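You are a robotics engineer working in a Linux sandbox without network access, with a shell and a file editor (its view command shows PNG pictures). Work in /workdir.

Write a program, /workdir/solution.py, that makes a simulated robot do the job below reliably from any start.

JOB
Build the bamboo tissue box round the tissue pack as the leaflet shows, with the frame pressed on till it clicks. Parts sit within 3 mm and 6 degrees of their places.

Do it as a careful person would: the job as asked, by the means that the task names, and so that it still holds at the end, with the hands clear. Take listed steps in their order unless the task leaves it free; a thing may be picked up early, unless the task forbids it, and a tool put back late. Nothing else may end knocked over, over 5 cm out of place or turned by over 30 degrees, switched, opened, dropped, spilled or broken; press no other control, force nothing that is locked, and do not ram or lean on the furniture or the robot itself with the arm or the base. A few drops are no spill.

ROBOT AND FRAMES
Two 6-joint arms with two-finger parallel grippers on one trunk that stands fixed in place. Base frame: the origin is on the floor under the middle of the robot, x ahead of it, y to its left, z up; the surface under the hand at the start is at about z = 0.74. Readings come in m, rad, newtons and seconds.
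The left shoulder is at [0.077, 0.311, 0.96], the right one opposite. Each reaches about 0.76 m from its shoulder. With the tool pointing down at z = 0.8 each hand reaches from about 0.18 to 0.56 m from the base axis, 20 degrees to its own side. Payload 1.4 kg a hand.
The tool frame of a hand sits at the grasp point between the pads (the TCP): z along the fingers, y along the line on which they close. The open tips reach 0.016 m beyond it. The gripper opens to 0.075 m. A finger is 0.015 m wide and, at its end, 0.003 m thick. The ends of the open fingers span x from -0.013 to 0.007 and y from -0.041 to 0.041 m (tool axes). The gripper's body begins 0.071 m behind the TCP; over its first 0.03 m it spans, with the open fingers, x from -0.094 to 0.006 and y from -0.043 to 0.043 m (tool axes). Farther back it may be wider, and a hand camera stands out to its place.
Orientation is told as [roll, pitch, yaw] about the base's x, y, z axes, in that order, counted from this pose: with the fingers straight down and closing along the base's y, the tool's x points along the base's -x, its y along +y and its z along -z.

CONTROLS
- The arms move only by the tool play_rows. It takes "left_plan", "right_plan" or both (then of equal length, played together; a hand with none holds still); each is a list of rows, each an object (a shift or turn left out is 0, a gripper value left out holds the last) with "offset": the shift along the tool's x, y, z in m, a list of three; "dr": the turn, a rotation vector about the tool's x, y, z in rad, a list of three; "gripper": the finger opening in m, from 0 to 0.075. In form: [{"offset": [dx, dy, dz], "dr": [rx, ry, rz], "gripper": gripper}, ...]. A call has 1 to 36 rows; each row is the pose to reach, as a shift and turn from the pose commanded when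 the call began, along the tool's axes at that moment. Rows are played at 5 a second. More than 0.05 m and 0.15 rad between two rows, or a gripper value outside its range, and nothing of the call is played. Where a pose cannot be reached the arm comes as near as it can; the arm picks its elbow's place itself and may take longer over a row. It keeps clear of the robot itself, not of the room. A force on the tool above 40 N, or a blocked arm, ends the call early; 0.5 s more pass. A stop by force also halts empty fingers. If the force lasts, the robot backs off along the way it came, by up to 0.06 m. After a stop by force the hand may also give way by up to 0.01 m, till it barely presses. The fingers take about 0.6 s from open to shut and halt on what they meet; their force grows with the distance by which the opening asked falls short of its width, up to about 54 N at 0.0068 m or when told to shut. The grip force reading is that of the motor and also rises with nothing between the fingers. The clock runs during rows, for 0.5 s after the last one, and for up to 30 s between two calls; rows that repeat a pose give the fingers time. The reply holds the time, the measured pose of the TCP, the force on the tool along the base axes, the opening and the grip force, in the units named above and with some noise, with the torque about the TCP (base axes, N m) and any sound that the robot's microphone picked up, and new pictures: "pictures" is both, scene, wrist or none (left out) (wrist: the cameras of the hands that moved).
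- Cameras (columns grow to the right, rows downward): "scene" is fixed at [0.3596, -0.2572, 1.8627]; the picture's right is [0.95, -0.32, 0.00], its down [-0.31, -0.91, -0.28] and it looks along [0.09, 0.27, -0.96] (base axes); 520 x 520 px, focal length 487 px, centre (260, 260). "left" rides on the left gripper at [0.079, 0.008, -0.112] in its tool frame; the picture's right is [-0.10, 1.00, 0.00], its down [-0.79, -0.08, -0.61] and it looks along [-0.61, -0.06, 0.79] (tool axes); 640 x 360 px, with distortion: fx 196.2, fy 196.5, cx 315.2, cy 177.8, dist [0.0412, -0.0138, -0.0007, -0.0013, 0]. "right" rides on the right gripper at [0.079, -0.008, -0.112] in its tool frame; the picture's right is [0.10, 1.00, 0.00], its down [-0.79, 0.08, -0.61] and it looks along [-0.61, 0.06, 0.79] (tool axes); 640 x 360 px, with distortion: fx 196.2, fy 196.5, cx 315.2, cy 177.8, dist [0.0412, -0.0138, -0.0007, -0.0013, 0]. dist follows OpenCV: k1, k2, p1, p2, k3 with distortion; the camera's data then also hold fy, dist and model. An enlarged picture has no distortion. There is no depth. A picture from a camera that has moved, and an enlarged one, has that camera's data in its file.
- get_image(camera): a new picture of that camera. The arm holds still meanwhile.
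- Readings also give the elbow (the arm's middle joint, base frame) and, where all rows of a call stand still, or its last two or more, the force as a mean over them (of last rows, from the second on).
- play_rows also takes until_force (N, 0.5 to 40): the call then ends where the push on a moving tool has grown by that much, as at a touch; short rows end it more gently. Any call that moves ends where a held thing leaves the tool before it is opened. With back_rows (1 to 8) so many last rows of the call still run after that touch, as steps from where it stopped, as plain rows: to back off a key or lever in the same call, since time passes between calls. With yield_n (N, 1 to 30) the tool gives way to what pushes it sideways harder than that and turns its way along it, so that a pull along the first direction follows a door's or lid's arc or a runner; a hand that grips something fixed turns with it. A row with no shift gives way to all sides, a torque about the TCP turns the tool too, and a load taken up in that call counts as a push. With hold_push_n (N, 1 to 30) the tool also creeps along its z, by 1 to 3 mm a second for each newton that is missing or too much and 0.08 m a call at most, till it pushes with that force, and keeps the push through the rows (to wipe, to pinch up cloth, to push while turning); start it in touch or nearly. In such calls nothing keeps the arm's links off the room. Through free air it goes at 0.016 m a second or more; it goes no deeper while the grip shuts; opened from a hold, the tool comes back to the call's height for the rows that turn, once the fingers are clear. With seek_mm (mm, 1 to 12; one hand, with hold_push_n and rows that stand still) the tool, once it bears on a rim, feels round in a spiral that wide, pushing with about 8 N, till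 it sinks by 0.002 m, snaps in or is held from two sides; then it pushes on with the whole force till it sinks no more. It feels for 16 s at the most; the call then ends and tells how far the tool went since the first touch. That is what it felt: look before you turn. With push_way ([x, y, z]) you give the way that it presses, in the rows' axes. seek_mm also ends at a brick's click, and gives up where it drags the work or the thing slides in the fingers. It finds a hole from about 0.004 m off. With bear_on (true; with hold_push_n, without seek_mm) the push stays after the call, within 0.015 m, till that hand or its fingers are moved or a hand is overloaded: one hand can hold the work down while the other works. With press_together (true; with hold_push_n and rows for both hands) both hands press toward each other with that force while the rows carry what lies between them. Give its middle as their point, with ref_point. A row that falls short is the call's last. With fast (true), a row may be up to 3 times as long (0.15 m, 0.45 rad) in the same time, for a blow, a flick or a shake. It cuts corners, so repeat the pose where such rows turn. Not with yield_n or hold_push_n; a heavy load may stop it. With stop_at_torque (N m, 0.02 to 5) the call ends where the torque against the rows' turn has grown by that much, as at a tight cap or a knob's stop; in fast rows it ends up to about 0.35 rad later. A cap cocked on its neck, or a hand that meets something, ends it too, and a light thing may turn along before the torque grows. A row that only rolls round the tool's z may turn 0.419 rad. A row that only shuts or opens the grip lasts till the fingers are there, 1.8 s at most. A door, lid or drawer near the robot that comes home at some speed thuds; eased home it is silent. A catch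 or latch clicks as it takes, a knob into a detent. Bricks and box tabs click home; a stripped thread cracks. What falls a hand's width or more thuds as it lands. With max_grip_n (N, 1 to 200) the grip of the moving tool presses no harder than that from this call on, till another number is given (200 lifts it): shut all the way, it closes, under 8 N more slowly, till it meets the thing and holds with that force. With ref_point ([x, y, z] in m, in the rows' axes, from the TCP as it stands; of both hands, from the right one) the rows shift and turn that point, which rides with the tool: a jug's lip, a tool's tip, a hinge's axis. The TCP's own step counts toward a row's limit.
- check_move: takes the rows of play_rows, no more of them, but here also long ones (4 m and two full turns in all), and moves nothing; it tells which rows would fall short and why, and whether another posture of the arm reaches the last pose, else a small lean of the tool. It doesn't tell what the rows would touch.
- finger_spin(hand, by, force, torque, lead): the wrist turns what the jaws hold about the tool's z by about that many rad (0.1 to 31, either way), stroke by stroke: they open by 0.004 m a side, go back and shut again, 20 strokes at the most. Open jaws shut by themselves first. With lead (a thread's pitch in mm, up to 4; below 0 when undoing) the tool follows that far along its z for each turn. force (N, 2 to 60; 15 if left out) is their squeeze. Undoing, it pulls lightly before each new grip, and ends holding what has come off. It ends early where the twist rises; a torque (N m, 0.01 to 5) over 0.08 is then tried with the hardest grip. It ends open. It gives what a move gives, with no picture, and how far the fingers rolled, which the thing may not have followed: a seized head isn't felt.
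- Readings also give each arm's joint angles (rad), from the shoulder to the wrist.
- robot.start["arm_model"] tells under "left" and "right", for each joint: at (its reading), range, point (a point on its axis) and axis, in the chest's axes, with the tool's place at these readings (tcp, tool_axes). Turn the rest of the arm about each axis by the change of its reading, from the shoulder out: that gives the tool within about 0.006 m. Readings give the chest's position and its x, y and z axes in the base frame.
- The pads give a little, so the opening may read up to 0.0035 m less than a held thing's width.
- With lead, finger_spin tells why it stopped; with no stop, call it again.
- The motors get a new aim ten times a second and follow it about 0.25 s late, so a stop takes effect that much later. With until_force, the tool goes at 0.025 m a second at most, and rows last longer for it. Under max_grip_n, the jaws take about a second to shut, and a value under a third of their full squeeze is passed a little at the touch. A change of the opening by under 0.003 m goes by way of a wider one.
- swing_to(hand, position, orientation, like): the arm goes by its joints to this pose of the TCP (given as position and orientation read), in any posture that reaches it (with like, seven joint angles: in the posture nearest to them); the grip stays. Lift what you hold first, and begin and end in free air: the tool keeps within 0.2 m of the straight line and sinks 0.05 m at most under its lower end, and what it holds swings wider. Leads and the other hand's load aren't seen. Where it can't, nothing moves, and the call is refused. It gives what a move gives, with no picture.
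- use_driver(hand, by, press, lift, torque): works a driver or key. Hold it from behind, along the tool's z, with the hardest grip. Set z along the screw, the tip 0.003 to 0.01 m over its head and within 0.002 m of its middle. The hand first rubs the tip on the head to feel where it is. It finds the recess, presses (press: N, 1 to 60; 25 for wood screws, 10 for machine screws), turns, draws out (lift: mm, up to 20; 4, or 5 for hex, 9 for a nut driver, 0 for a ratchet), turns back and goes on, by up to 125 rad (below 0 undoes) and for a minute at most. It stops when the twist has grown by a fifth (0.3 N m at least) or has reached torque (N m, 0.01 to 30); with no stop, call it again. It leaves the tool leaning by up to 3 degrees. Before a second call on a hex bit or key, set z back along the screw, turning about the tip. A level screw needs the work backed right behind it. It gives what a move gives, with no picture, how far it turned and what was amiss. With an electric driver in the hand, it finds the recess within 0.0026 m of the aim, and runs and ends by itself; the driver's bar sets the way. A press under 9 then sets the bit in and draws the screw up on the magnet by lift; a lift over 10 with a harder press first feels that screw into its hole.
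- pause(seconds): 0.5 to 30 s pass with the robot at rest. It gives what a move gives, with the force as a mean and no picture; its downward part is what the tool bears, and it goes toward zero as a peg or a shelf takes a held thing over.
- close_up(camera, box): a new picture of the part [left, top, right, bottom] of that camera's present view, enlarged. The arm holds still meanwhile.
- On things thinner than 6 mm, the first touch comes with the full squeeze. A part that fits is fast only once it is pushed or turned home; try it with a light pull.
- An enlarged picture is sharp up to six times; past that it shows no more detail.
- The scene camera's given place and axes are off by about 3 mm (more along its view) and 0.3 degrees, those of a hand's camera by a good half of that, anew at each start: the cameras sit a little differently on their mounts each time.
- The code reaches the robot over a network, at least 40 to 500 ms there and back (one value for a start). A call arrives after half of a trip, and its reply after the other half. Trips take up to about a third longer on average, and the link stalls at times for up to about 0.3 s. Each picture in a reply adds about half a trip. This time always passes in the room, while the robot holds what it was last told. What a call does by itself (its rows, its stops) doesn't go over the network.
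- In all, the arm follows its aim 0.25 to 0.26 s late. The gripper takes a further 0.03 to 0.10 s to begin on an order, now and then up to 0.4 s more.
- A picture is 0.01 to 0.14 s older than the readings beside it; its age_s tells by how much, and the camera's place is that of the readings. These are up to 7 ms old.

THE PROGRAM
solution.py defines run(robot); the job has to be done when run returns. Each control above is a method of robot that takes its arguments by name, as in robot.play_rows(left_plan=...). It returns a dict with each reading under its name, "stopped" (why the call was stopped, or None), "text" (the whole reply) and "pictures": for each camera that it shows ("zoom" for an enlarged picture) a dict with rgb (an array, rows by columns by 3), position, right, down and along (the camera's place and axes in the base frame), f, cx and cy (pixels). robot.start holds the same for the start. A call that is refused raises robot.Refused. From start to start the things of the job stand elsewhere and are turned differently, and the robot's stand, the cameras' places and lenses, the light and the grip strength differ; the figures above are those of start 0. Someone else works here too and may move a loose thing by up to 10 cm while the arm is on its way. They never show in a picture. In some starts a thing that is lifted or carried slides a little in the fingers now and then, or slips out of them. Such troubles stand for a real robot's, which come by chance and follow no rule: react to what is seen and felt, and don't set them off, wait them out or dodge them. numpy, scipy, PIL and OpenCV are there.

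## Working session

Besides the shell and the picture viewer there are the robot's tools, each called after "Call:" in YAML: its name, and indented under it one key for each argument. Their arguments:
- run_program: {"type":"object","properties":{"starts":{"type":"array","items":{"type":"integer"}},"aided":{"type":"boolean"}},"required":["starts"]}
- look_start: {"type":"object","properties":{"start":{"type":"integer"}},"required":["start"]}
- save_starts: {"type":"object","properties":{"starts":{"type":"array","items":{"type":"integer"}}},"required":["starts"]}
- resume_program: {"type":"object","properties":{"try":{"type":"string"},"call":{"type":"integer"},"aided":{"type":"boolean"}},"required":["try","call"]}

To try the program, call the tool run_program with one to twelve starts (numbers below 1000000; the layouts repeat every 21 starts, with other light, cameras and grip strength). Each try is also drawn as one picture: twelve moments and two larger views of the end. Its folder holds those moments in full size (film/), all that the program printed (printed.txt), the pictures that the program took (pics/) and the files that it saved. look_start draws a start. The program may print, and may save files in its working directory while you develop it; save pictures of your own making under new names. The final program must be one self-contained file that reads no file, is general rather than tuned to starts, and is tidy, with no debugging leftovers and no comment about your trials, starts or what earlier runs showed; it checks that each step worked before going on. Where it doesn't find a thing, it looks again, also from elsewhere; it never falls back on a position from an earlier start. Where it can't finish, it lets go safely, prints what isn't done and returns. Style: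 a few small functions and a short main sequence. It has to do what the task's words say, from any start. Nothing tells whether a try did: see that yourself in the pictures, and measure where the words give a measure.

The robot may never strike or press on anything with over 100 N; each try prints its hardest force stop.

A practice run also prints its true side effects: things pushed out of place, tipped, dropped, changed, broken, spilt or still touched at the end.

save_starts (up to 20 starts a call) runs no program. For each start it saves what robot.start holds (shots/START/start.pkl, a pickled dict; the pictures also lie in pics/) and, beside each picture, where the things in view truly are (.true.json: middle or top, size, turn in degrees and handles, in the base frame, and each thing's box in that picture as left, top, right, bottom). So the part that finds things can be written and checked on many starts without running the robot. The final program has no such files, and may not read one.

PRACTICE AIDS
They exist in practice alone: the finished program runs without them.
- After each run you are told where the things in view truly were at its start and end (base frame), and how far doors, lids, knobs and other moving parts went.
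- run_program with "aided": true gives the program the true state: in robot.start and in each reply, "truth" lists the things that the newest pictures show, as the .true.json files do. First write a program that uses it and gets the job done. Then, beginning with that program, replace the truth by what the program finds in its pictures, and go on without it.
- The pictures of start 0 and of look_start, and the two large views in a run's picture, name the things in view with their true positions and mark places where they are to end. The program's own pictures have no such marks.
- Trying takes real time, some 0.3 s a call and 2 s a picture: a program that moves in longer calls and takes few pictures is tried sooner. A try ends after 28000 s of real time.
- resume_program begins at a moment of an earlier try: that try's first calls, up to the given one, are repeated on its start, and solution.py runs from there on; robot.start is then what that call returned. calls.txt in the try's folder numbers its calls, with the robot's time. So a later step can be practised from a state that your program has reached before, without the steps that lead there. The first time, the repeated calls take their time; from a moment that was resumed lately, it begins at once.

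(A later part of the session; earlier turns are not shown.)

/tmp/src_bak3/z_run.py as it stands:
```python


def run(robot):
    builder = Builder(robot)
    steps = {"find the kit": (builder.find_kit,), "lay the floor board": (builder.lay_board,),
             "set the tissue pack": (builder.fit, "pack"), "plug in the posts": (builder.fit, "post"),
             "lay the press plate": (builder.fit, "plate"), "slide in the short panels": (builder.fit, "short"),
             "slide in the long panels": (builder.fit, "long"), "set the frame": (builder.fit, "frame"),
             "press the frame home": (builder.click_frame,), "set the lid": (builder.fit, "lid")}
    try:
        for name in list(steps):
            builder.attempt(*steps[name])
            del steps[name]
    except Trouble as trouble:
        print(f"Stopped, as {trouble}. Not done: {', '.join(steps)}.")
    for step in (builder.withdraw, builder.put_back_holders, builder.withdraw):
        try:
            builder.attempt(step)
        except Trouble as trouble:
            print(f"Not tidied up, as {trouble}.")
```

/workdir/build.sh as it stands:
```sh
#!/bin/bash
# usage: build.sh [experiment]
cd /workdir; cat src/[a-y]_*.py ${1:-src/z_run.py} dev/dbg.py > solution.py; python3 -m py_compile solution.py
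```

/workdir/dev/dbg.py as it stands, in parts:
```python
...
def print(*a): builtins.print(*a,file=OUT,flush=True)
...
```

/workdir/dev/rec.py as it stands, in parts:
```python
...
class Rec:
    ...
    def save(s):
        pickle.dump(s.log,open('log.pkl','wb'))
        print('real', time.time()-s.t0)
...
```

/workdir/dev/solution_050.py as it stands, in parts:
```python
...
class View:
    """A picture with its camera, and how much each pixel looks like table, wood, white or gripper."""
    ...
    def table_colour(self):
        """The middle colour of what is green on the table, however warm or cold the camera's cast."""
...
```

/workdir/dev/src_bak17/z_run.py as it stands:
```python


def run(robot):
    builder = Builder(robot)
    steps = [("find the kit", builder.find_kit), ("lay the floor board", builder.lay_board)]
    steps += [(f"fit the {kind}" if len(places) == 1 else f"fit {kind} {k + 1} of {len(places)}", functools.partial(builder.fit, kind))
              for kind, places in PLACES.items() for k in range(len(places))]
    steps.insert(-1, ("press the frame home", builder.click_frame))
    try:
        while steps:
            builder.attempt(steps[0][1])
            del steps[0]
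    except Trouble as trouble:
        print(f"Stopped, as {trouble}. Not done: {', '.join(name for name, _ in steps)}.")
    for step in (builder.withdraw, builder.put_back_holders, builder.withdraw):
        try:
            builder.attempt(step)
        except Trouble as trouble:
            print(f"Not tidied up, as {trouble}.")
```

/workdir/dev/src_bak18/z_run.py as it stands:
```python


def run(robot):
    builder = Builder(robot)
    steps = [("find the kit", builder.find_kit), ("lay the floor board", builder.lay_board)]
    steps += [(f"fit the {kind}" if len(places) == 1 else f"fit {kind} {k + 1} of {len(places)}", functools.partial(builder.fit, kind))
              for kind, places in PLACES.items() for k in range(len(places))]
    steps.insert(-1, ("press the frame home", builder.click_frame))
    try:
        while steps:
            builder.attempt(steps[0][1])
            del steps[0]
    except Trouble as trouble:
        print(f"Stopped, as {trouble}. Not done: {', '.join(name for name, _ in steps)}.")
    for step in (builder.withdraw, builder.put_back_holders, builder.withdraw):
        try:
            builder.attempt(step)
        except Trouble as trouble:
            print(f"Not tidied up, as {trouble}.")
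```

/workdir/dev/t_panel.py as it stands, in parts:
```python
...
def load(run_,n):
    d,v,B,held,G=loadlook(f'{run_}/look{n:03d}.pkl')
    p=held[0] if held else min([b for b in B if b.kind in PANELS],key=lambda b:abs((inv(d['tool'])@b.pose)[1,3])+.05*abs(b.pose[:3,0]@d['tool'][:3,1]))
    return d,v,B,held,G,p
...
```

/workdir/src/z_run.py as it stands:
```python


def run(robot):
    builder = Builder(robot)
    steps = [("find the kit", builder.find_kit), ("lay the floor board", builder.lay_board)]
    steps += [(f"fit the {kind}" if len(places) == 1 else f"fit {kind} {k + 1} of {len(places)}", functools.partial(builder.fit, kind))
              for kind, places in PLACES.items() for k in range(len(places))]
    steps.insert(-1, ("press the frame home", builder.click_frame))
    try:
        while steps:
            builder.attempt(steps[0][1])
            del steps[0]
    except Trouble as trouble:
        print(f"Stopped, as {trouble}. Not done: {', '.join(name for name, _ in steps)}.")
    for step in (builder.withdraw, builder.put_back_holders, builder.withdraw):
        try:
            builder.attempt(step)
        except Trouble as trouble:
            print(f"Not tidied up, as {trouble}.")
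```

```bash
cd /workdir; cat src/c_vision.py
```

```text
# ---------------------------------------------------------------- pictures


def ramp(value, low, high):
    return np.clip((value - low) / (high - low), 0, 1)


def sample(image, pixels):
    grid = np.ascontiguousarray(pixels.reshape(-1, pixels.shape[-2], 2), np.float32)
    out = cv2.remap(image, grid, None, cv2.INTER_LINEAR, borderMode=cv2.BORDER_REPLICATE)
    return out.reshape(pixels.shape[:-1] + image.shape[2:])


def shades(colours, pixels):
    """Samples of a picture's colours; white in the shade may look green or grey, and beyond the bare table anything may lie."""
    out = sample(colours, pixels)
    out[..., WHITE] += 0.35 * (out[..., GREEN] + out[..., GREY])
    return np.concatenate([out, np.maximum(out[..., GREEN, None], 0.6)], axis=-1)


def on_table(origin, rays, extent):
    """Whether each ray meets the table within this extent about the middle of the work."""
    ground = origin + rays * (TABLE - origin[2]) / np.minimum(rays[:, 2:], -1e-6)
    return (np.abs(ground[:, :2] - (0.47, 0)) < extent).all(axis=1)


class View:
    """A picture with its camera, and how much each pixel looks like table, wood, white or gripper."""

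    def __init__(self, picture, camera=None):
        self.rgb, self.f, self.centre = picture["rgb"], picture["f"], np.array([picture["cx"], picture["cy"]]) - 0.5
        self.camera = camera_pose(picture) if camera is None else camera
        self.size = np.array(self.rgb.shape[1::-1])
        self.smooth = cv2.GaussianBlur(self.rgb.astype(np.float32), (0, 0), 0.7)
        self.tint = np.log((self.smooth + 3) / (self.table_colour() + 3)).astype(np.float32)
        red, green, blue = self.tint.transpose(2, 0, 1)
        wood = ramp(red - blue, 0.14, 0.3) * ramp(self.smooth[..., 2], 250, 220)
        table = ramp(green - (red + blue) / 2, -0.13, -0.07) * (1 - wood)
        white = (1 - wood) * ramp(blue, 0.1, 0.35) * (1 - table * ramp(blue, 0.6, 0.4))
        self.colours = np.dstack([table * (1 - white), wood, white, (1 - wood) * (1 - table) * (1 - white)]).astype(np.float32)

    def table_colour(self):
        """The middle colour of what is green on the table, however warm or cold the camera's cast."""
        pixels = 4 * np.indices(self.size // 4).reshape(2, -1).T
        colours = self.smooth[pixels[:, 1], pixels[:, 0]]
        red, green, blue = np.log(colours + 1).T
        bare = (2 * green - red - blue > 0.22) & (np.abs(red - blue) < 0.45) & (colours[:, 1] > 30)
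        bare &= on_table(self.camera[:3, 3], self.rays(pixels), (0.5, 0.7))
        return np.median(colours[bare], axis=0) if bare.mean() > 0.02 else np.array([95.0, 116.0, 96.0])

    def project(self, points):
        local = (points - self.camera[:3, 3]) @ self.camera[:3, :3]
        return self.centre + self.f * local[..., :2] / np.maximum(local[..., 2:], 1e-3)

    def rays(self, pixels):
        return np.c_[(pixels - self.centre) / self.f, np.ones(len(pixels))] @ self.camera[:3, :3].T

    def slopes(self, points):
        """Pixels moved per metre moved, for each point."""
        local = (points - self.camera[:3, 3]) @ self.camera[:3, :3]
        axes = self.camera[:3, :3].T
        return self.f * (axes[:2] - local[:, :2, None] / local[:, 2:, None] * axes[2]) / local[:, 2:, None]

    def inside(self, pixels, border=3):
        return ((pixels > border) & (pixels < self.size - 1 - border)).all(axis=-1)


def camera_pose(picture):
    axes = np.c_[picture["right"], picture["down"], picture["along"]]
    return pose(picture["position"], Rotation.from_matrix(axes).as_matrix())


def cast(origin, rays, bodies):
    """How far along each ray the first body lies, and that body's colour."""
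    nearest, colour = np.full(len(rays), np.inf), np.where(on_table(origin, rays, (0.28, 0.55)), GREEN, BEYOND)
    for body in bodies:
        start, ways = apply(inv(body.pose), origin), rays @ body.pose[:3, :3]
        for planes in body.shape.solids:
            speed = ways @ planes[:, :3].T + 1e-12
            reach = -(planes[:, :3] @ start + planes[:, 3] + 0.0001) / speed
            enter = np.where(speed < 0, reach, -np.inf).max(axis=1)
            hit = (enter < np.where(speed > 0, reach, np.inf).min(axis=1)) & (enter > 0) & (enter < nearest)
            nearest[hit], colour[hit] = enter[hit], body.shape.colour
    return nearest, colour


class Outline:
    """The points on the bodies' edges that a camera should see, with the colour due on either side."""

    def __init__(self, view, bodies):
        eye = view.camera[:3, 3]
        rows = []
        for index, body in enumerate(bodies):
            edges = body.shape.edges
            towards = apply(inv(body.pose), eye) - edges[:, :3]
            towards /= norm(towards, axis=1)[:, None]
            one, other = (towards * edges[:, 6:9]).sum(axis=1), (towards * edges[:, 9:12]).sum(axis=1)
            edges = edges[np.where(edges[:, 13] > 0, one * other < 0, np.maximum(one, other) > 0.02)]
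            rows.append(np.c_[apply(body.pose, edges[:, :3]), edges[:, 3:6] @ body.pose[:3, :3].T, edges[:, 12],
                              np.full(len(edges), index)])
        rows = np.vstack(rows)
        rows = rows[((rows[:, :3] - eye) @ view.camera[:3, 2] > 0.03) & view.inside(view.project(rows[:, :3]))]
        sight = rows[:, :3] - eye
        rows = rows[cast(eye, sight, bodies)[0] > 1 - 0.002 / norm(sight, axis=1)]
        pixels = view.project(rows[:, :3])
        along = np.einsum("nij,nj->ni", view.slopes(rows[:, :3]), rows[:, 3:6]) * rows[:, 6:7]
        spacing = norm(along, axis=1) + 1e-9
        along /= spacing[:, None]
        normals = along[:, ::-1] * (-1, 1)
        sides = np.stack([cast(eye, view.rays(pixels + s * normals), bodies)[1] for s in (-2.5, 2.5)], axis=1)
        own = np.array([body.shape.colour for body in bodies])[rows[:, 7].astype(int)]
        bare = np.isin(sides, (GREEN, BEYOND)).sum(axis=1)
        keep = np.where(own == GREY, bare == 1, (sides != GREY).all(axis=1) & (bare < 2))
        self.points, self.owner, self.sides = rows[keep, :3], rows[keep, 7].astype(int), sides[keep]
        self.along, self.normals = along[keep], normals[keep]
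        faint = (self.sides[:, 0] == self.sides[:, 1]) | (self.sides == BEYOND).any(axis=1)
        self.weights = np.minimum(spacing[keep] / 6, 1) * np.where(faint, 0.6, 1)


def edge_candidates(view, outline, pixels, reach):
    """Offsets of the picture's edges across each outline point, and how well each of them fits it."""
    steps = np.arange(-reach - 3, reach + 4)
    lines = pixels[:, None] + steps[:, None] * outline.normals[:, None]
    profile = sum(sample(view.smooth, lines + shift * outline.along[:, None]) for shift in (-1.5, 0, 1.5)) / 3
    change = norm(profile[:, 2:] - profile[:, :-2], axis=2)
    before, peak, after = change[:, 1:-3], change[:, 2:-2], change[:, 3:-1]
    offsets = steps[3:-3] + np.clip((after - before) / (2 * (2 * peak - before - after) + 1e-6), -0.5, 0.5)
    strength = ramp(peak / (profile[:, 3:-3].sum(axis=2) / 3 + 20), 0.035, 0.14) * (peak >= before) * (peak > after)
    colours, rows = shades(view.colours, lines), np.arange(len(pixels))
    low, high = colours[rows, :, outline.sides[:, 0]], colours[rows, :, outline.sides[:, 1]]
    match = np.maximum(low[:, :-6], low[:, 1:-5]) * np.maximum(high[:, 6:], high[:, 5:-1])
    return offsets, strength * (0.08 + 0.92 * match) * view.inside(pixels)[:, None]


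class Freedom:
    """A way in which some bodies may lie off their assumed place: a spread of shifts and turns about a frame."""

    def __init__(self, bodies, frame, spread):
        spread = np.asarray(spread, float)
        self.bodies, self.frame = bodies, frame
        self.spread = spread if spread.ndim == 2 else np.diag(spread)[:, spread > 0]

    def motion(self, amount):
        twist = self.spread @ amount
        return self.frame @ pose(twist[:3], rot(twist[3:])) @ inv(self.frame)

    def rates(self, points):
        axes = self.frame[:3, :3]
        turns = np.cross((axes @ self.spread[3:]).T, (points - self.frame[:3, 3])[:, None])
        return axes @ self.spread[:3] + turns.transpose(0, 2, 1)


class Fit:
    """Moves bodies within their freedoms till their edges lie on those of the picture."""

    def __init__(self, view, bodies, freedoms, focus=()):
        self.view, self.bodies, self.freedoms = view, bodies, freedoms
        self.cuts = np.cumsum([0] + [f.spread.shape[1] for f in freedoms])
        self.amount, self.score = np.zeros(self.cuts[-1]), 0.0
        self.information = np.eye(len(self.amount))
        self.look_from(self.amount)
        if len(self.outline.points) > 8:
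            trials = [self.refine(start, scales) for start, scales in self.starts()]
            best = max(trials, key=lambda trial: trial[1])[0]
            for freedom, first, last in zip(freedoms, self.cuts, self.cuts[1:]):
                if len(freedom.bodies) == 1 and freedom.bodies[0] in focus:
                    trials += [self.refine(start, (2, 1.5, 1)) for start in self.leaps(best, slice(first, last))]
                    best = max(trials, key=lambda trial: trial[1])[0]
            self.look_from(best)
            if len(self.outline.points) > 8:
                self.amount, self.score = self.refine(best, (1.5, 1, 0.8, 0.7, 0.7))

    def motions(self, amount=None):
        amount = self.amount if amount is None else amount
        return [f.motion(amount[a:b]) for f, a, b in zip(self.freedoms, self.cuts, self.cuts[1:])]

    def moved(self, amount):
        """The whole motion of each body; freedoms that are listed later act first."""
        out = [np.eye(4) for _ in self.bodies]
        for freedom, motion in zip(self.freedoms, self.motions(amount)):
            out = [t @ motion if body in freedom.bodies else t for t, body in zip(out, self.bodies)]
        return np.array(out)

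    def pose_of(self, body):
        return self.moved(self.amount)[self.bodies.index(body)] @ body.pose

    def look_from(self, amount):
        moved = self.moved(amount)
        line = self.outline = Outline(self.view, [Body(b.kind, t @ b.pose, shape=b.shape) for t, b in zip(moved, self.bodies)])
        back = inv(moved)[line.owner]
        self.rest = np.einsum("nij,nj->ni", back[:, :3, :3], line.points) + back[:, :3, 3]
        rates = [f.rates(self.rest) * np.array([b in f.bodies for b in self.bodies])[line.owner, None, None]
                 for f in self.freedoms]
        self.rates = self.view.slopes(line.points) @ np.concatenate(rates, axis=2)
        self.found = np.zeros(len(line.points))

    def pixels(self, amount):
        moved = self.moved(amount)[self.outline.owner]
        return self.view.project(np.einsum("nij,nj->ni", moved[:, :3, :3], self.rest) + moved[:, :3, 3])

    def starts(self):
        """Guesses to refine: the assumed place and, if that is vague, the places where the colours agree best."""
        line = self.outline
        vague = np.percentile(norm(np.einsum("ni,nik->nk", line.normals, self.rates), axis=1), 75)
        out = [(self.amount, (3, 2, 1.5, 1))]
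        border = np.flatnonzero(line.sides[:, 0] != line.sides[:, 1])
        if vague < 2 or len(border) < 10:
            return out
        border = border[::max(1, len(border) // 200)]
        random, pixels = np.random.default_rng(0), self.pixels(self.amount)[border]
        guesses, step = np.zeros((1, len(self.amount))), 1.3 * (np.abs(self.rates[border]).max(axis=(0, 1)) > vague / 4)
        for blur in (vague / 3, vague / 6, vague / 12):
            colours = cv2.GaussianBlur(self.view.colours, (0, 0), max(1.0, blur))
            guesses = guesses[random.integers(len(guesses), size=1500)] + step * random.normal(size=(1500, len(self.amount)))
            moved = pixels + np.einsum("nik,gk->gni", self.rates[border], guesses)
            apart = max(2.0, blur) * line.normals[border]
            change = shades(colours, moved + apart) - shades(colours, moved - apart)
            rows = np.arange(len(border))
            agree = (change[:, rows, line.sides[border, 1]] - change[:, rows, line.sides[border, 0]]) @ line.weights[border]
            order = np.argsort(0.3 * (guesses ** 2).sum(axis=1) - agree)
            guesses, step = guesses[order[:25]], step / 3.5
        return out + [(guess, (4, 3, 2, 1.5, 1)) for guess in guesses[[0, 4, 12]]]

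    def leaps(self, amount, own, reach=45):
        """Guesses at one freedom that put the most points on edges, even on edges too far off to pull them."""
        line, random = self.outline, np.random.default_rng(0)
        rates = np.einsum("ni,nik->nk", line.normals, self.rates[..., own])
        points, vague = np.flatnonzero(rates.any(axis=1)), np.abs(rates).max(axis=0) > 2
        fits = np.minimum(2 * edge_candidates(self.view, line, self.pixels(amount), reach)[1], 1)
        fits = cv2.dilate(fits, np.ones((1, 3))) + cv2.dilate(fits, np.ones((1, 5)))
        guesses = np.tile(amount, (6000, 1))
        guesses[:, own] = np.where(vague, 1.5 * random.normal(size=(6000, len(vague))), amount[own])
        steps = np.clip(((guesses - amount)[:, own] @ rates[points].T).round().astype(int), -reach, reach)
        order = np.argsort((guesses ** 2).sum(axis=1) - fits[points, steps + reach] @ line.weights[points])
        return guesses[order[[0, 1, 3, 8]]] if vague.any() else []

    def refine(self, amount, scales):
        line = self.outline
        rates = np.einsum("ni,nik->nk", line.normals, self.rates)
        for scale in scales:
            offsets, fits = edge_candidates(self.view, line, self.pixels(amount), int(2.5 * scale) + 1)
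            start = amount
            for _ in range(4):
                near = fits * np.exp(-0.5 * ((offsets - (rates @ (amount - start))[:, None]) / scale) ** 2)
                total = near.sum(axis=1)
                weights = line.weights * total / (total + 0.15) / max(scale, 1) ** 2
                wanted = (near * offsets).sum(axis=1) / (total + 1e-9)
                self.information = (rates.T * weights) @ rates + np.eye(len(amount))
                amount = start + np.linalg.solve(self.information, rates.T @ (weights * wanted) - start)
        self.found = np.minimum(2 * (fits * np.exp(-0.5 * ((offsets - (rates @ (amount - start))[:, None]) / 1.2) ** 2)).max(axis=1), 1)
        return amount, line.weights @ self.found - 0.5 * amount @ amount

    def support(self, *bodies, among=True):
        """The share of these bodies' edges in view that was found, or of some among them."""
        weights = self.outline.weights * np.isin(self.outline.owner, [self.bodies.index(b) for b in bodies]) * among
        return weights @ self.found / (weights.sum() + 2)
```

```bash
cd /workdir; cat dev/dbg.py; sed 's/^    try:\n        while//' src/z_run.py | sed 's/^    steps.insert(-1, ("press the frame home", builder.click_frame))/    steps = steps[:3]/' > dev/e23.py; ./build.sh dev/e23.py; grep -h "^LOOK\|look " runs/048_start41*/out.txt | head -5
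```

```text
import pickle, time, builtins, traceback
from PIL import Image
np.set_printoptions(precision=2,suppress=True,linewidth=200)
OUT=open('out.txt','w'); NLOOK=[0]; DUMP=True; T0=time.time()
def print(*a): builtins.print(*a,file=OUT,flush=True)
def drawfit(fit,s=1.5):
    im=cv2.resize(fit.view.rgb,None,fx=s,fy=s,interpolation=cv2.INTER_CUBIC)
    if len(fit.rest)==0: return im
    for p in fit.pixels(fit.amount*0): cv2.circle(im,tuple(((p+.5)*s-.5).round().astype(int)),0,(255,255,0),-1)
    for p,f in zip(fit.pixels(fit.amount),fit.found):
        cv2.circle(im,tuple((((p+.5)*s-.5)*16).round().astype(int)),14,(0,0,255) if f>.5 else (255,0,0),-1,cv2.LINE_AA,4)
    return im
def mm(t): return np.r_[t[:3]*1000,np.degrees(t[3:])].round(1)
def record(arm,fit,focus):
    NLOOK[0]+=1; Image.fromarray(drawfit(fit)).save(f'look{NLOOK[0]:03d}.jpg',quality=88)
    if DUMP: pickle.dump(dict(rgb=fit.view.rgb,f=fit.view.f,centre=fit.view.centre,camera=fit.view.camera,bodies=[(b.kind,fit.pose_of(b),b is arm.load,b.base.kind if b.base else None) for b in fit.bodies],gap=arm.gap,tool=arm.tool,hand=arm.hand),open(f'look{NLOOK[0]:03d}.pkl','wb'))
    T=arm.tool; back=inv(fit.motions()[0])
    s=f'  look{NLOOK[0]:03d} {arm.hand[0]} tool {mm(gap_between(back@T,T))}'
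    for b in focus: s+=f' | {b.kind} {fit.support(b):.2f}/{fit.outline.weights[fit.outline.owner==fit.bodies.index(b)].sum():.0f} {mm(gap_between((np.eye(4) if b is arm.load else back)@fit.pose_of(b),b.pose))}'
    if arm.load and getattr(arm.robot,'truth',None):
        c=[t for t in arm.robot.truth if KIND.get(t['name'])==arm.load.kind]
        if c:
            pts=np.vstack(arm.load.shape.corners); mid=(pts.min(0)*(arm.load.kind=='post')+pts.max(0))/2*Z
            t=min(c,key=lambda t:norm(np.array(t['centre'])-arm.load.pose[:3,3]-mid))
            s+=f" || inhand true {(apply(inv(back@T),np.array(t['centre']))*1000).round(1)} est {(apply(inv(T)@fit.pose_of(arm.load),mid)*1000).round(1)} tilt {t['tilt']}"
    print(s)
KIND={'floor board':'board','grooved post':'post','short panel':'short panel','long panel':'long panel','tissue pack':'pack','press plate':'plate','slotted lid':'lid','box frame':'frame','post stand':'stand','panel rack':'rack'}
class Rec:
    def __init__(s, robot): s.r=robot; s.start=robot.start; s.Refused=robot.Refused; s.n=0; s.truth=None
    def __getattr__(s, name):
        def f(**k):
            s.n+=1; r=getattr(s.r,name)(**k)
            if 'truth' in r: s.truth=r['truth']
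            if name=='get_image': Image.fromarray(r['pictures']['scene']['rgb']).save(f'scene{s.n}.png') if 'scene' in r['pictures'] else 0; pickle.dump(r['pictures'],open(f'scene{s.n}.pkl','wb'))
            if name=='get_image' and s.truth and s.n>30: print('TRUTH',' '.join(f"{KIND[t['name']]}{np.array(t['centre'])*1000//1}y{t['yaw']}t{t['tilt']}".replace('.','') for t in s.truth if t['name'] in KIND))
            if name=='pause' and 'heard' in r['text']: print(r['text'])
            if name in('play_rows','swing_to'):
                h=k.get('hand') or ('left' if 'left_plan' in k else 'right')
                ex=[l for l in r['text'].split('\n') if not l.startswith(('left_','right_','time','chest','left joints','right joints'))]
                print(f"    #{s.n} t{r['time']} {name[:5]} {h[0]} n{len(k.get(h+'_plan',[]))}",{a:b for a,b in k.items() if a not in('left_plan','right_plan','hand','position','orientation')} or '',r[h+'_position'],'F',r[h+'_force'],'gap',r[h+'_finger_gap'],r[h+'_gripper_force'],ex or '')
            return r
        return f
_run=run
def run(robot):
    try: _run(Rec(robot))
    except BaseException: print(traceback.format_exc()); builtins.print(traceback.format_exc()[-600:])
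    print('real',round(time.time()-T0),'cpu',round(time.process_time()))grep: runs/048_start41*/out.txt: No such file or directory
```

Call:
run_program:
  starts: [432]

```text
start 432: the program ran to its end; ended at 327 s after 129 calls; force stops 0; side effects: none; picture: runs/051_start432/film.png
truly, at the start (base frame, m): floor board middle [0.322, -0.024, 0.751], turned 163.0 degrees; grooved post middle [0.49, 0.313, 0.794], turned -75.0 degrees; grooved post middle [0.504, 0.26, 0.794], turned 15.0 degrees; grooved post middle [0.518, 0.207, 0.794], turned 15.0 degrees; grooved post middle [0.532, 0.153, 0.794], turned 105.0 degrees; short panel middle [0.488, -0.198, 0.783], turned -88.0 degrees; short panel middle [0.53, -0.197, 0.783], turned -88.0 degrees; long panel middle [0.572, -0.195, 0.783], turned -88.0 degrees; long panel middle [0.614, -0.193, 0.783], turned -88.0 degrees; tissue pack middle [0.665, 0.33, 0.765], turned 145.0 degrees; press plate middle [0.503, 0.452, 0.745], turned 81.0 degrees; slotted lid middle [0.621, 0.013, 0.747], turned -101.0 degrees; box frame middle [0.614, -0.364, 0.746], turned -84.0 degrees; post stand middle [0.511, 0.233, 0.749], turned -75.0 degrees
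truly, at the end (base frame, m): floor board middle [0.298, 0.002, 0.751], turned -135.0 degrees; grooved post middle [0.49, 0.313, 0.794], turned -75.0 degrees; grooved post middle [0.504, 0.26, 0.794], turned 15.0 degrees; grooved post middle [0.518, 0.207, 0.794], turned 15.0 degrees; grooved post middle [0.532, 0.153, 0.794], turned 105.0 degrees; short panel middle [0.488, -0.198, 0.783], turned -88.0 degrees; short panel middle [0.53, -0.197, 0.783], turned -88.0 degrees; long panel middle [0.572, -0.195, 0.783], turned -88.0 degrees; long panel middle [0.614, -0.193, 0.783], turned -88.0 degrees; tissue pack middle [0.418, 0.201, 0.765], turned -90.0 degrees; press plate middle [0.503, 0.452, 0.745], turned 81.0 degrees; slotted lid middle [0.621, 0.013, 0.747], turned -101.0 degrees; box frame middle [0.614, -0.364, 0.746], turned -84.0 degrees
```

```bash
cd /workdir; grep -v "^    #" runs/051_start432/out.txt | tail -32 | cut -c1-220; cat dev/mont.py
```

```text
TROUBLE the board is not where it was
still frame 0.95 [ 0.5 -1.8  0.   0.   0.  -0.2]
still lid 0.95 [ 0.8 -1.1  0.   0.   0.   0.1]
still stand 0.89 [ 1.  -0.2  0.   0.   0.   0.1]
still rack 0.94 [ 0.5  0.4  0.  -0.  -0.   0.1]
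still board 0.89 [ 0.9 -0.1  0.   0.   0.   0. ]
still plate 0.95 [-0.9  0.6  0.   0.  -0.   0.2]
SURVEY missing [] []
===== pack
   wide board 0.34 0.34 0.3 [ 0.8  1.5  0.1  0.  -0.3 -0.2]
   wide pack 0.44 0.43 -0.0 [-0.4  0.   0.2 -0.1 -0.5  0.1]
   wide pack 0.44 0.43 0.0 [-0.5  0.1  0.2 -0.2 -0.5  0.1]
  look025 l tool [-1.4  0.3  0.4  0.1 -0.2 -0. ] | board 0.34/80 [ 0.5 -0.1  0.  -0.  -0.   0.2] | pack 0.44/80 [-0.3 -0.3  0.  -0.3  0.2 -0. ]
TROUBLE the board is not where it was
still frame 0.95 [ 0.6 -1.8  0.   0.   0.  -0.1]
still lid 0.95 [ 0.8 -1.1  0.   0.   0.   0.1]
still stand 0.89 [ 1.  -0.1  0.   0.   0.   0.1]
still rack 0.94 [ 0.5  0.4  0.  -0.  -0.   0.1]
still board 0.89 [ 0.9 -0.1  0.   0.   0.   0. ]
still plate 0.95 [-0.8  0.6  0.   0.  -0.   0.3]
SURVEY missing [] []
===== pack
   wide board 0.28 0.28 0.4 [ 1.3  1.4  0.  -0.  -0.3 -0.3]
   wide pack 0.4 0.4 0.0 [-0.4  0.   0.1 -0.1 -0.5  0.1]
   wide pack 0.4 0.4 -0.1 [-0.4  0.1  0.1 -0.3 -0.6  0.2]
  look026 l tool [-1.5 -0.1  0.6  0.2 -0.2 -0.1] | board 0.28/81 [ 0.6  0.   0.  -0.  -0.   0.2] | pack 0.40/80 [-0.2 -0.3  0.  -0.4  0.2 -0.1]
TROUBLE the board is not where it was
Stopped, as the board is not where it was. Not done: fit the pack.
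   wide pack 0.7 0.7 0.6 [-0.4  0.1  0.3 -0.  -0.4 -0. ]
  look027 l tool [ 1.  -1.1  2.6 -0.6 -0.4 -0.1] | pack 0.70/98 [-0.1  0.5 -0.1  0.3  0.   0. ]
  look028 l tool [-0.2 -0.2 -2.5  0.1 -0.7 -0.1] | pack 0.59/122 [ 0.3  0.   0.  -0.   0.   0. ]
real 157 cpu 32
import sys
from PIL import Image
# mont.py cols width run:look[:l,t,r,b] ...
cols,w=int(sys.argv[1]),int(sys.argv[2]); ims=[]
for a in sys.argv[3:]:
    p=a.split(':'); m=Image.open(p[0] if len(p)==1 else f'runs/{p[0]}/look{int(p[1]):03d}.jpg').convert('RGB')
    if len(p)>2: m=m.crop(tuple(map(int,p[2].split(','))))
    ims.append(m.resize((w,round(w*m.height/m.width)),Image.LANCZOS))
h=max(m.height for m in ims); o=Image.new('RGB',(cols*w,h*-(-len(ims)//cols)))
for i,m in enumerate(ims): o.paste(m,(w*(i%cols),h*(i//cols)))
o.save('/tmp/a.jpg',quality=90)
```

```bash
cd /workdir; grep "  look" runs/051_start432/out.txt | cut -c1-180; python3 dev/mont.py 2 900 051_start432:22 051_start432:23 051_start432:25 051_start432:27
```

```text
  look001 l tool [ 8.6 10.   2.3  4.3  2.7  0.3] | board 0.60/93 [ 0.6  1.4  0.   0.  -0.   0.5]
  look002 l tool [ 2.1 -2.3  1.6 -0.5  0.3 -0.1] | stand 0.73/64 [-0.   0.4 -0.  -0.  -0.   0.3]
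  look003 l tool [ 0.3  6.  -7.1  0.7 -0.5 -0.3] | board 0.70/119 [ 0.4 -1.1  0.   0.  -0.  -0.5]
  look004 l tool [ 1.6 -0.2  2.6 -0.1  0.2  0.3] | stand 0.81/51 [ 0.3 -0.4  0.   0.  -0.  -0.2]
  look005 l tool [-2.5  4.1  2.9  0.7 -0.8  0.1] | board 0.36/117 [ 2.  -1.7  0.   0.  -0.  -0.4]
  look006 l tool [ 0.3  0.1 -0.2 -0.  -0.1 -0.2] | stand 0.74/48 [ 0.2  0.4  0.  -0.  -0.   0. ]
  look007 r tool [  4.3 -10.5   0.7  -2.2   2.1  -3.9] | board 0.91/94 [-0.4 -0.1  0.   0.   0.  -0.4]
  look008 r tool [0.1 6.2 1.9 0.3 0.2 0. ] | rack 0.93/100 [-0.6  0.2  0.   0.   0.  -0.2]
  look009 r tool [-1.  -2.9 -3.3 -0.7 -0.   0. ] | board 0.96/114 [-0.2  0.1  0.  -0.   0.   0.1]
  look010 r tool [ 1.4  1.5  0.6  0.7 -0.2  0.2] | rack 0.96/67 [0.2 0.5 0.  0.  0.  0.3]
  look011 r tool [ 0.1 -2.4  0.4 -0.4 -0.1 -0.3] | board 0.71/111 [ 0.1  0.4  0.  -0.   0.   0. ]
  look012 l tool [-1.  -0.2 -2.3  0.2 -0.2 -0. ] | board 0.29/215 [ 0.2 -0.  -0.  -0.   0.   0.1]
  look013 l tool [-0.9 -0.3 -2.5  0.2 -0.3 -0. ] | board 0.67/184 [ 0.2 -0.   0.   0.   0.   0.2]
  look014 l tool [ 0.7 -0.9  0.2  0.   0.2 -0.1] | board 0.49/190 [-0.4  0.1  0.  -0.  -0.  -0.1]
  look015 l tool [-0.2 -0.1 -0.3 -0.1  0.1 -0. ] | board 0.70/170 [-0.7  0.4  0.1  0.  -0.   0. ]
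  look016 l tool [ 0.1 -0.3  0.1 -0.  -0.1 -0.1] | board 0.78/171 [-0.6 -0.3  0.1  0.1 -0.   0. ]
  look017 l tool [-0.1  0.  -0.7  0.   0.1  0. ] | board 0.56/189 [ 0.5  0.2  0.  -0.  -0.   0.1]
  look018 l tool [ 1.3  0.9 -2.5 -0.2  0.2  0.3] | pack 0.63/68 [-0.1 -1.2  0.  -0.  -0.  -0. ]
  look019 l tool [ 0.1 -0.6  0.   0.1  0.3  0.3] | pack 0.05/94 [ 0.7  0.3 -0.   0.  -0.   0.1]
  look020 l tool [-0.1  0.2  0.6  0.1 -0.  -0.1] | pack 0.75/89 [-0.3 -0.2  0.   0.  -0.   0. ]
  look021 l tool [ 1.1  1.2  0.5 -0.   0.1  0.1] | pack 0.78/121 [-0.1  0.3 -0.   0.  -0.  -0.1]
  look022 l tool [-0.2  0.4 -0.8  0.   0.2 -0.1] | pack 0.75/90 [ 0.4 -0.3 -0.  -0.1 -0.1  0. ]
  look023 l tool [-0.8  0.8  0.4  0.1 -0.3 -0. ] | board 0.27/80 [ 0.3 -0.3  0.  -0.  -0.   0.1] | pack 0.39/80 [-0.3 -0.3  0.  -0.3  0.2 -0.1]
  look024 l tool [-1.7  0.   0.5  0.1 -0.4 -0.1] | board 0.34/82 [ 0.6  0.   0.  -0.  -0.   0.2] | pack 0.43/80 [-0.3 -0.3  0.  -0.4  0.2 -0.1]
  look025 l tool [-1.4  0.3  0.4  0.1 -0.2 -0. ] | board 0.34/80 [ 0.5 -0.1  0.  -0.  -0.   0.2] | pack 0.44/80 [-0.3 -0.3  0.  -0.3  0.2 -0. ]
  look026 l tool [-1.5 -0.1  0.6  0.2 -0.2 -0.1] | board 0.28/81 [ 0.6  0.   0.  -0.  -0.   0.2] | pack 0.40/80 [-0.2 -0.3  0.  -0.4  0.2 -0.1]
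  look027 l tool [ 1.  -1.1  2.6 -0.6 -0.4 -0.1] | pack 0.70/98 [-0.1  0.5 -0.1  0.3  0.   0. ]
  look028 l tool [-0.2 -0.2 -2.5  0.1 -0.7 -0.1] | pack 0.59/122 [ 0.3  0.   0.  -0.   0.   0. ]
```

View /tmp/a.jpg

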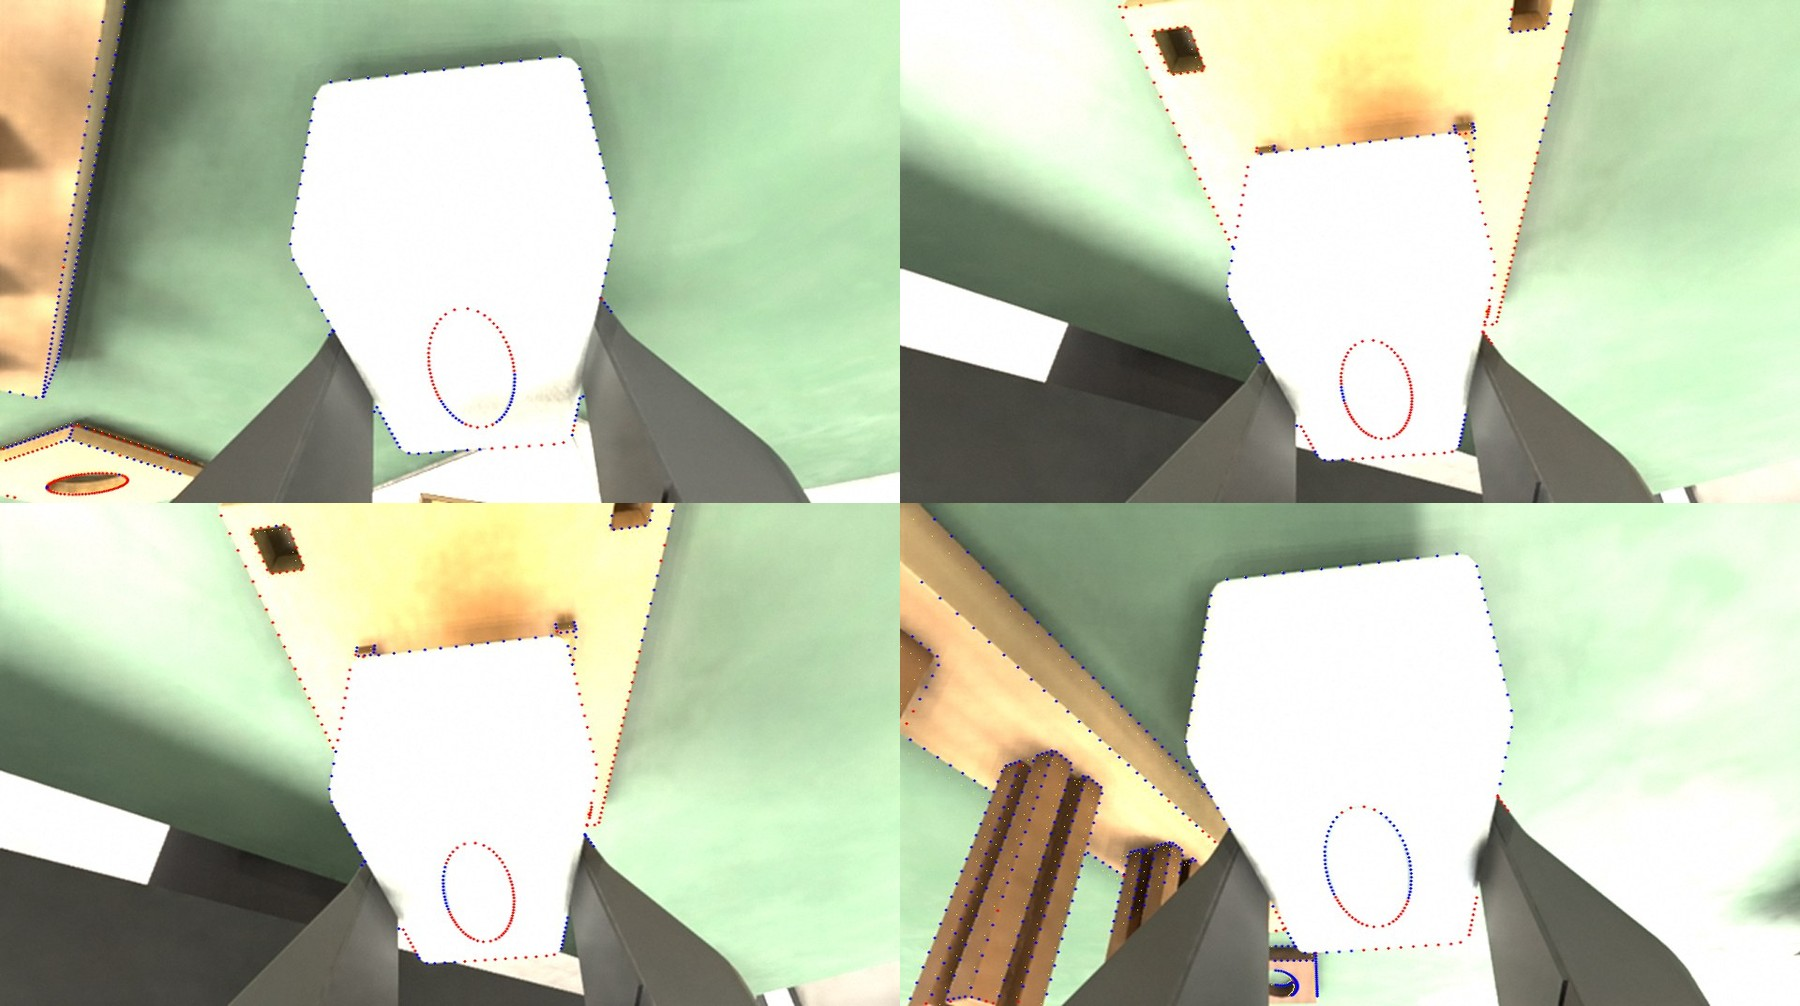

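```bash
cd /workdir; export OMP_NUM_THREADS=1 OPENBLAS_NUM_THREADS=1; for r in $(ls -d runs/*/ | cut -d_ -f1 | sort -u); do echo -n "$r:$(ls ${r}_*/look*.pkl 2>/dev/null | wc -l) "; done; echo; cat > /tmp/p.py <<'E'
import sys,pickle; sys.path.insert(0,'dev')
import numpy as np
from PIL import Image
import solution_050 as S
ims=[]
for n in (5,12,19,23,25,14):
    d=pickle.load(open(f'runs/051_start432/look{n:03d}.pkl','rb'))
    v=S.View(dict(rgb=d['rgb'],f=d['f'],cx=d['centre'][0]+.5,cy=d['centre'][1]+.5),d['camera'])
    print(n,v.table_colour(),d['rgb'].shape)
    c=v.colours@np.array([[0,200,0],[220,120,0],[255,255,255],[60,60,60]])
    ims.append(np.hstack([d['rgb'],c.clip(0,255).astype(np.uint8)]))
    if n==23:
        for y in (30,70,120):
            print(y,[tuple(int(a) for a in d['rgb'][y,x]) for x in range(150,260,10)])
            print(y,[tuple(int(a) for a in d['rgb'][y,x]) for x in range(400,500,10)])
Image.fromarray(np.hstack([np.vstack(ims[:3]),np.vstack(ims[3:])])).resize((1900,802)).save('/tmp/a.jpg',quality=90)
E
python3 /tmp/p.py
```

```text
runs/002:0 runs/003:0 runs/004:0 runs/005:0 runs/006:0 runs/007:0 runs/008:0 runs/009:0 runs/010:0 runs/011:0 runs/012:0 runs/013:43 runs/014:28 runs/015:543 runs/017:1013 runs/018:129 runs/019:1293 runs/020:0 runs/021:0 runs/022:200 runs/023:1233 runs/024:735 runs/025:963 runs/026:1189 runs/030:1186 runs/031:1286 runs/032:1242 runs/033:1004 runs/034:0 runs/035:886 runs/036:917 runs/037:0 runs/038:1199 runs/039:365 runs/040:1280 runs/041:0 runs/042:0 runs/043:0 runs/044:0 runs/045:1249 runs/046:1447 runs/047:0 runs/048:0 runs/049:1236 runs/050:0 runs/051:28 
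5 [203.06534 238.85326 190.06233] (358, 640, 3)
12 [205.47072 247.86963 197.45087] (358, 640, 3)
19 [149.54933 180.60887 144.57602] (358, 640, 3)
23 [201.84198 236.27614 186.60199] (358, 640, 3)
30 [(238, 254, 227), (226, 253, 215), (255, 255, 243), (255, 255, 224), (85, 69, 38), (50, 39, 20), (239, 218, 169), (254, 254, 212), (255, 255, 206), (255, 255, 201), (255, 255, 194)]
30 [(252, 251, 189), (255, 255, 190), (255, 255, 192), (253, 253, 204), (255, 255, 199), (255, 255, 203), (255, 255, 207), (255, 255, 202), (161, 177, 145), (183, 209, 165)]
70 [(242, 255, 228), (235, 255, 223), (227, 255, 212), (214, 244, 201), (255, 255, 248), (255, 255, 239), (255, 255, 233), (255, 254, 232), (255, 255, 220), (255, 255, 213), (255, 255, 200)]
70 [(255, 255, 174), (255, 255, 185), (253, 253, 188), (255, 254, 196), (253, 253, 191), (255, 255, 200), (255, 254, 190), (171, 186, 156), (187, 209, 169), (190, 214, 173)]
120 [(240, 255, 232), (234, 255, 226), (236, 255, 225), (235, 255, 225), (230, 254, 219), (223, 255, 211), (251, 255, 224), (255, 255, 244), (255, 254, 246), (255, 255, 236), (255, 255, 255)]
120 [(253, 253, 252), (255, 255, 203), (255, 255, 212), (254, 255, 214), (255, 255, 216), (228, 222, 174), (182, 196, 164), (191, 214, 173), (189, 213, 173), (180, 207, 162)]
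25 [197.21327 229.12914 180.48749] (358, 640, 3)
14 [205.99219 248.65445 195.6881 ] (358, 640, 3)
```

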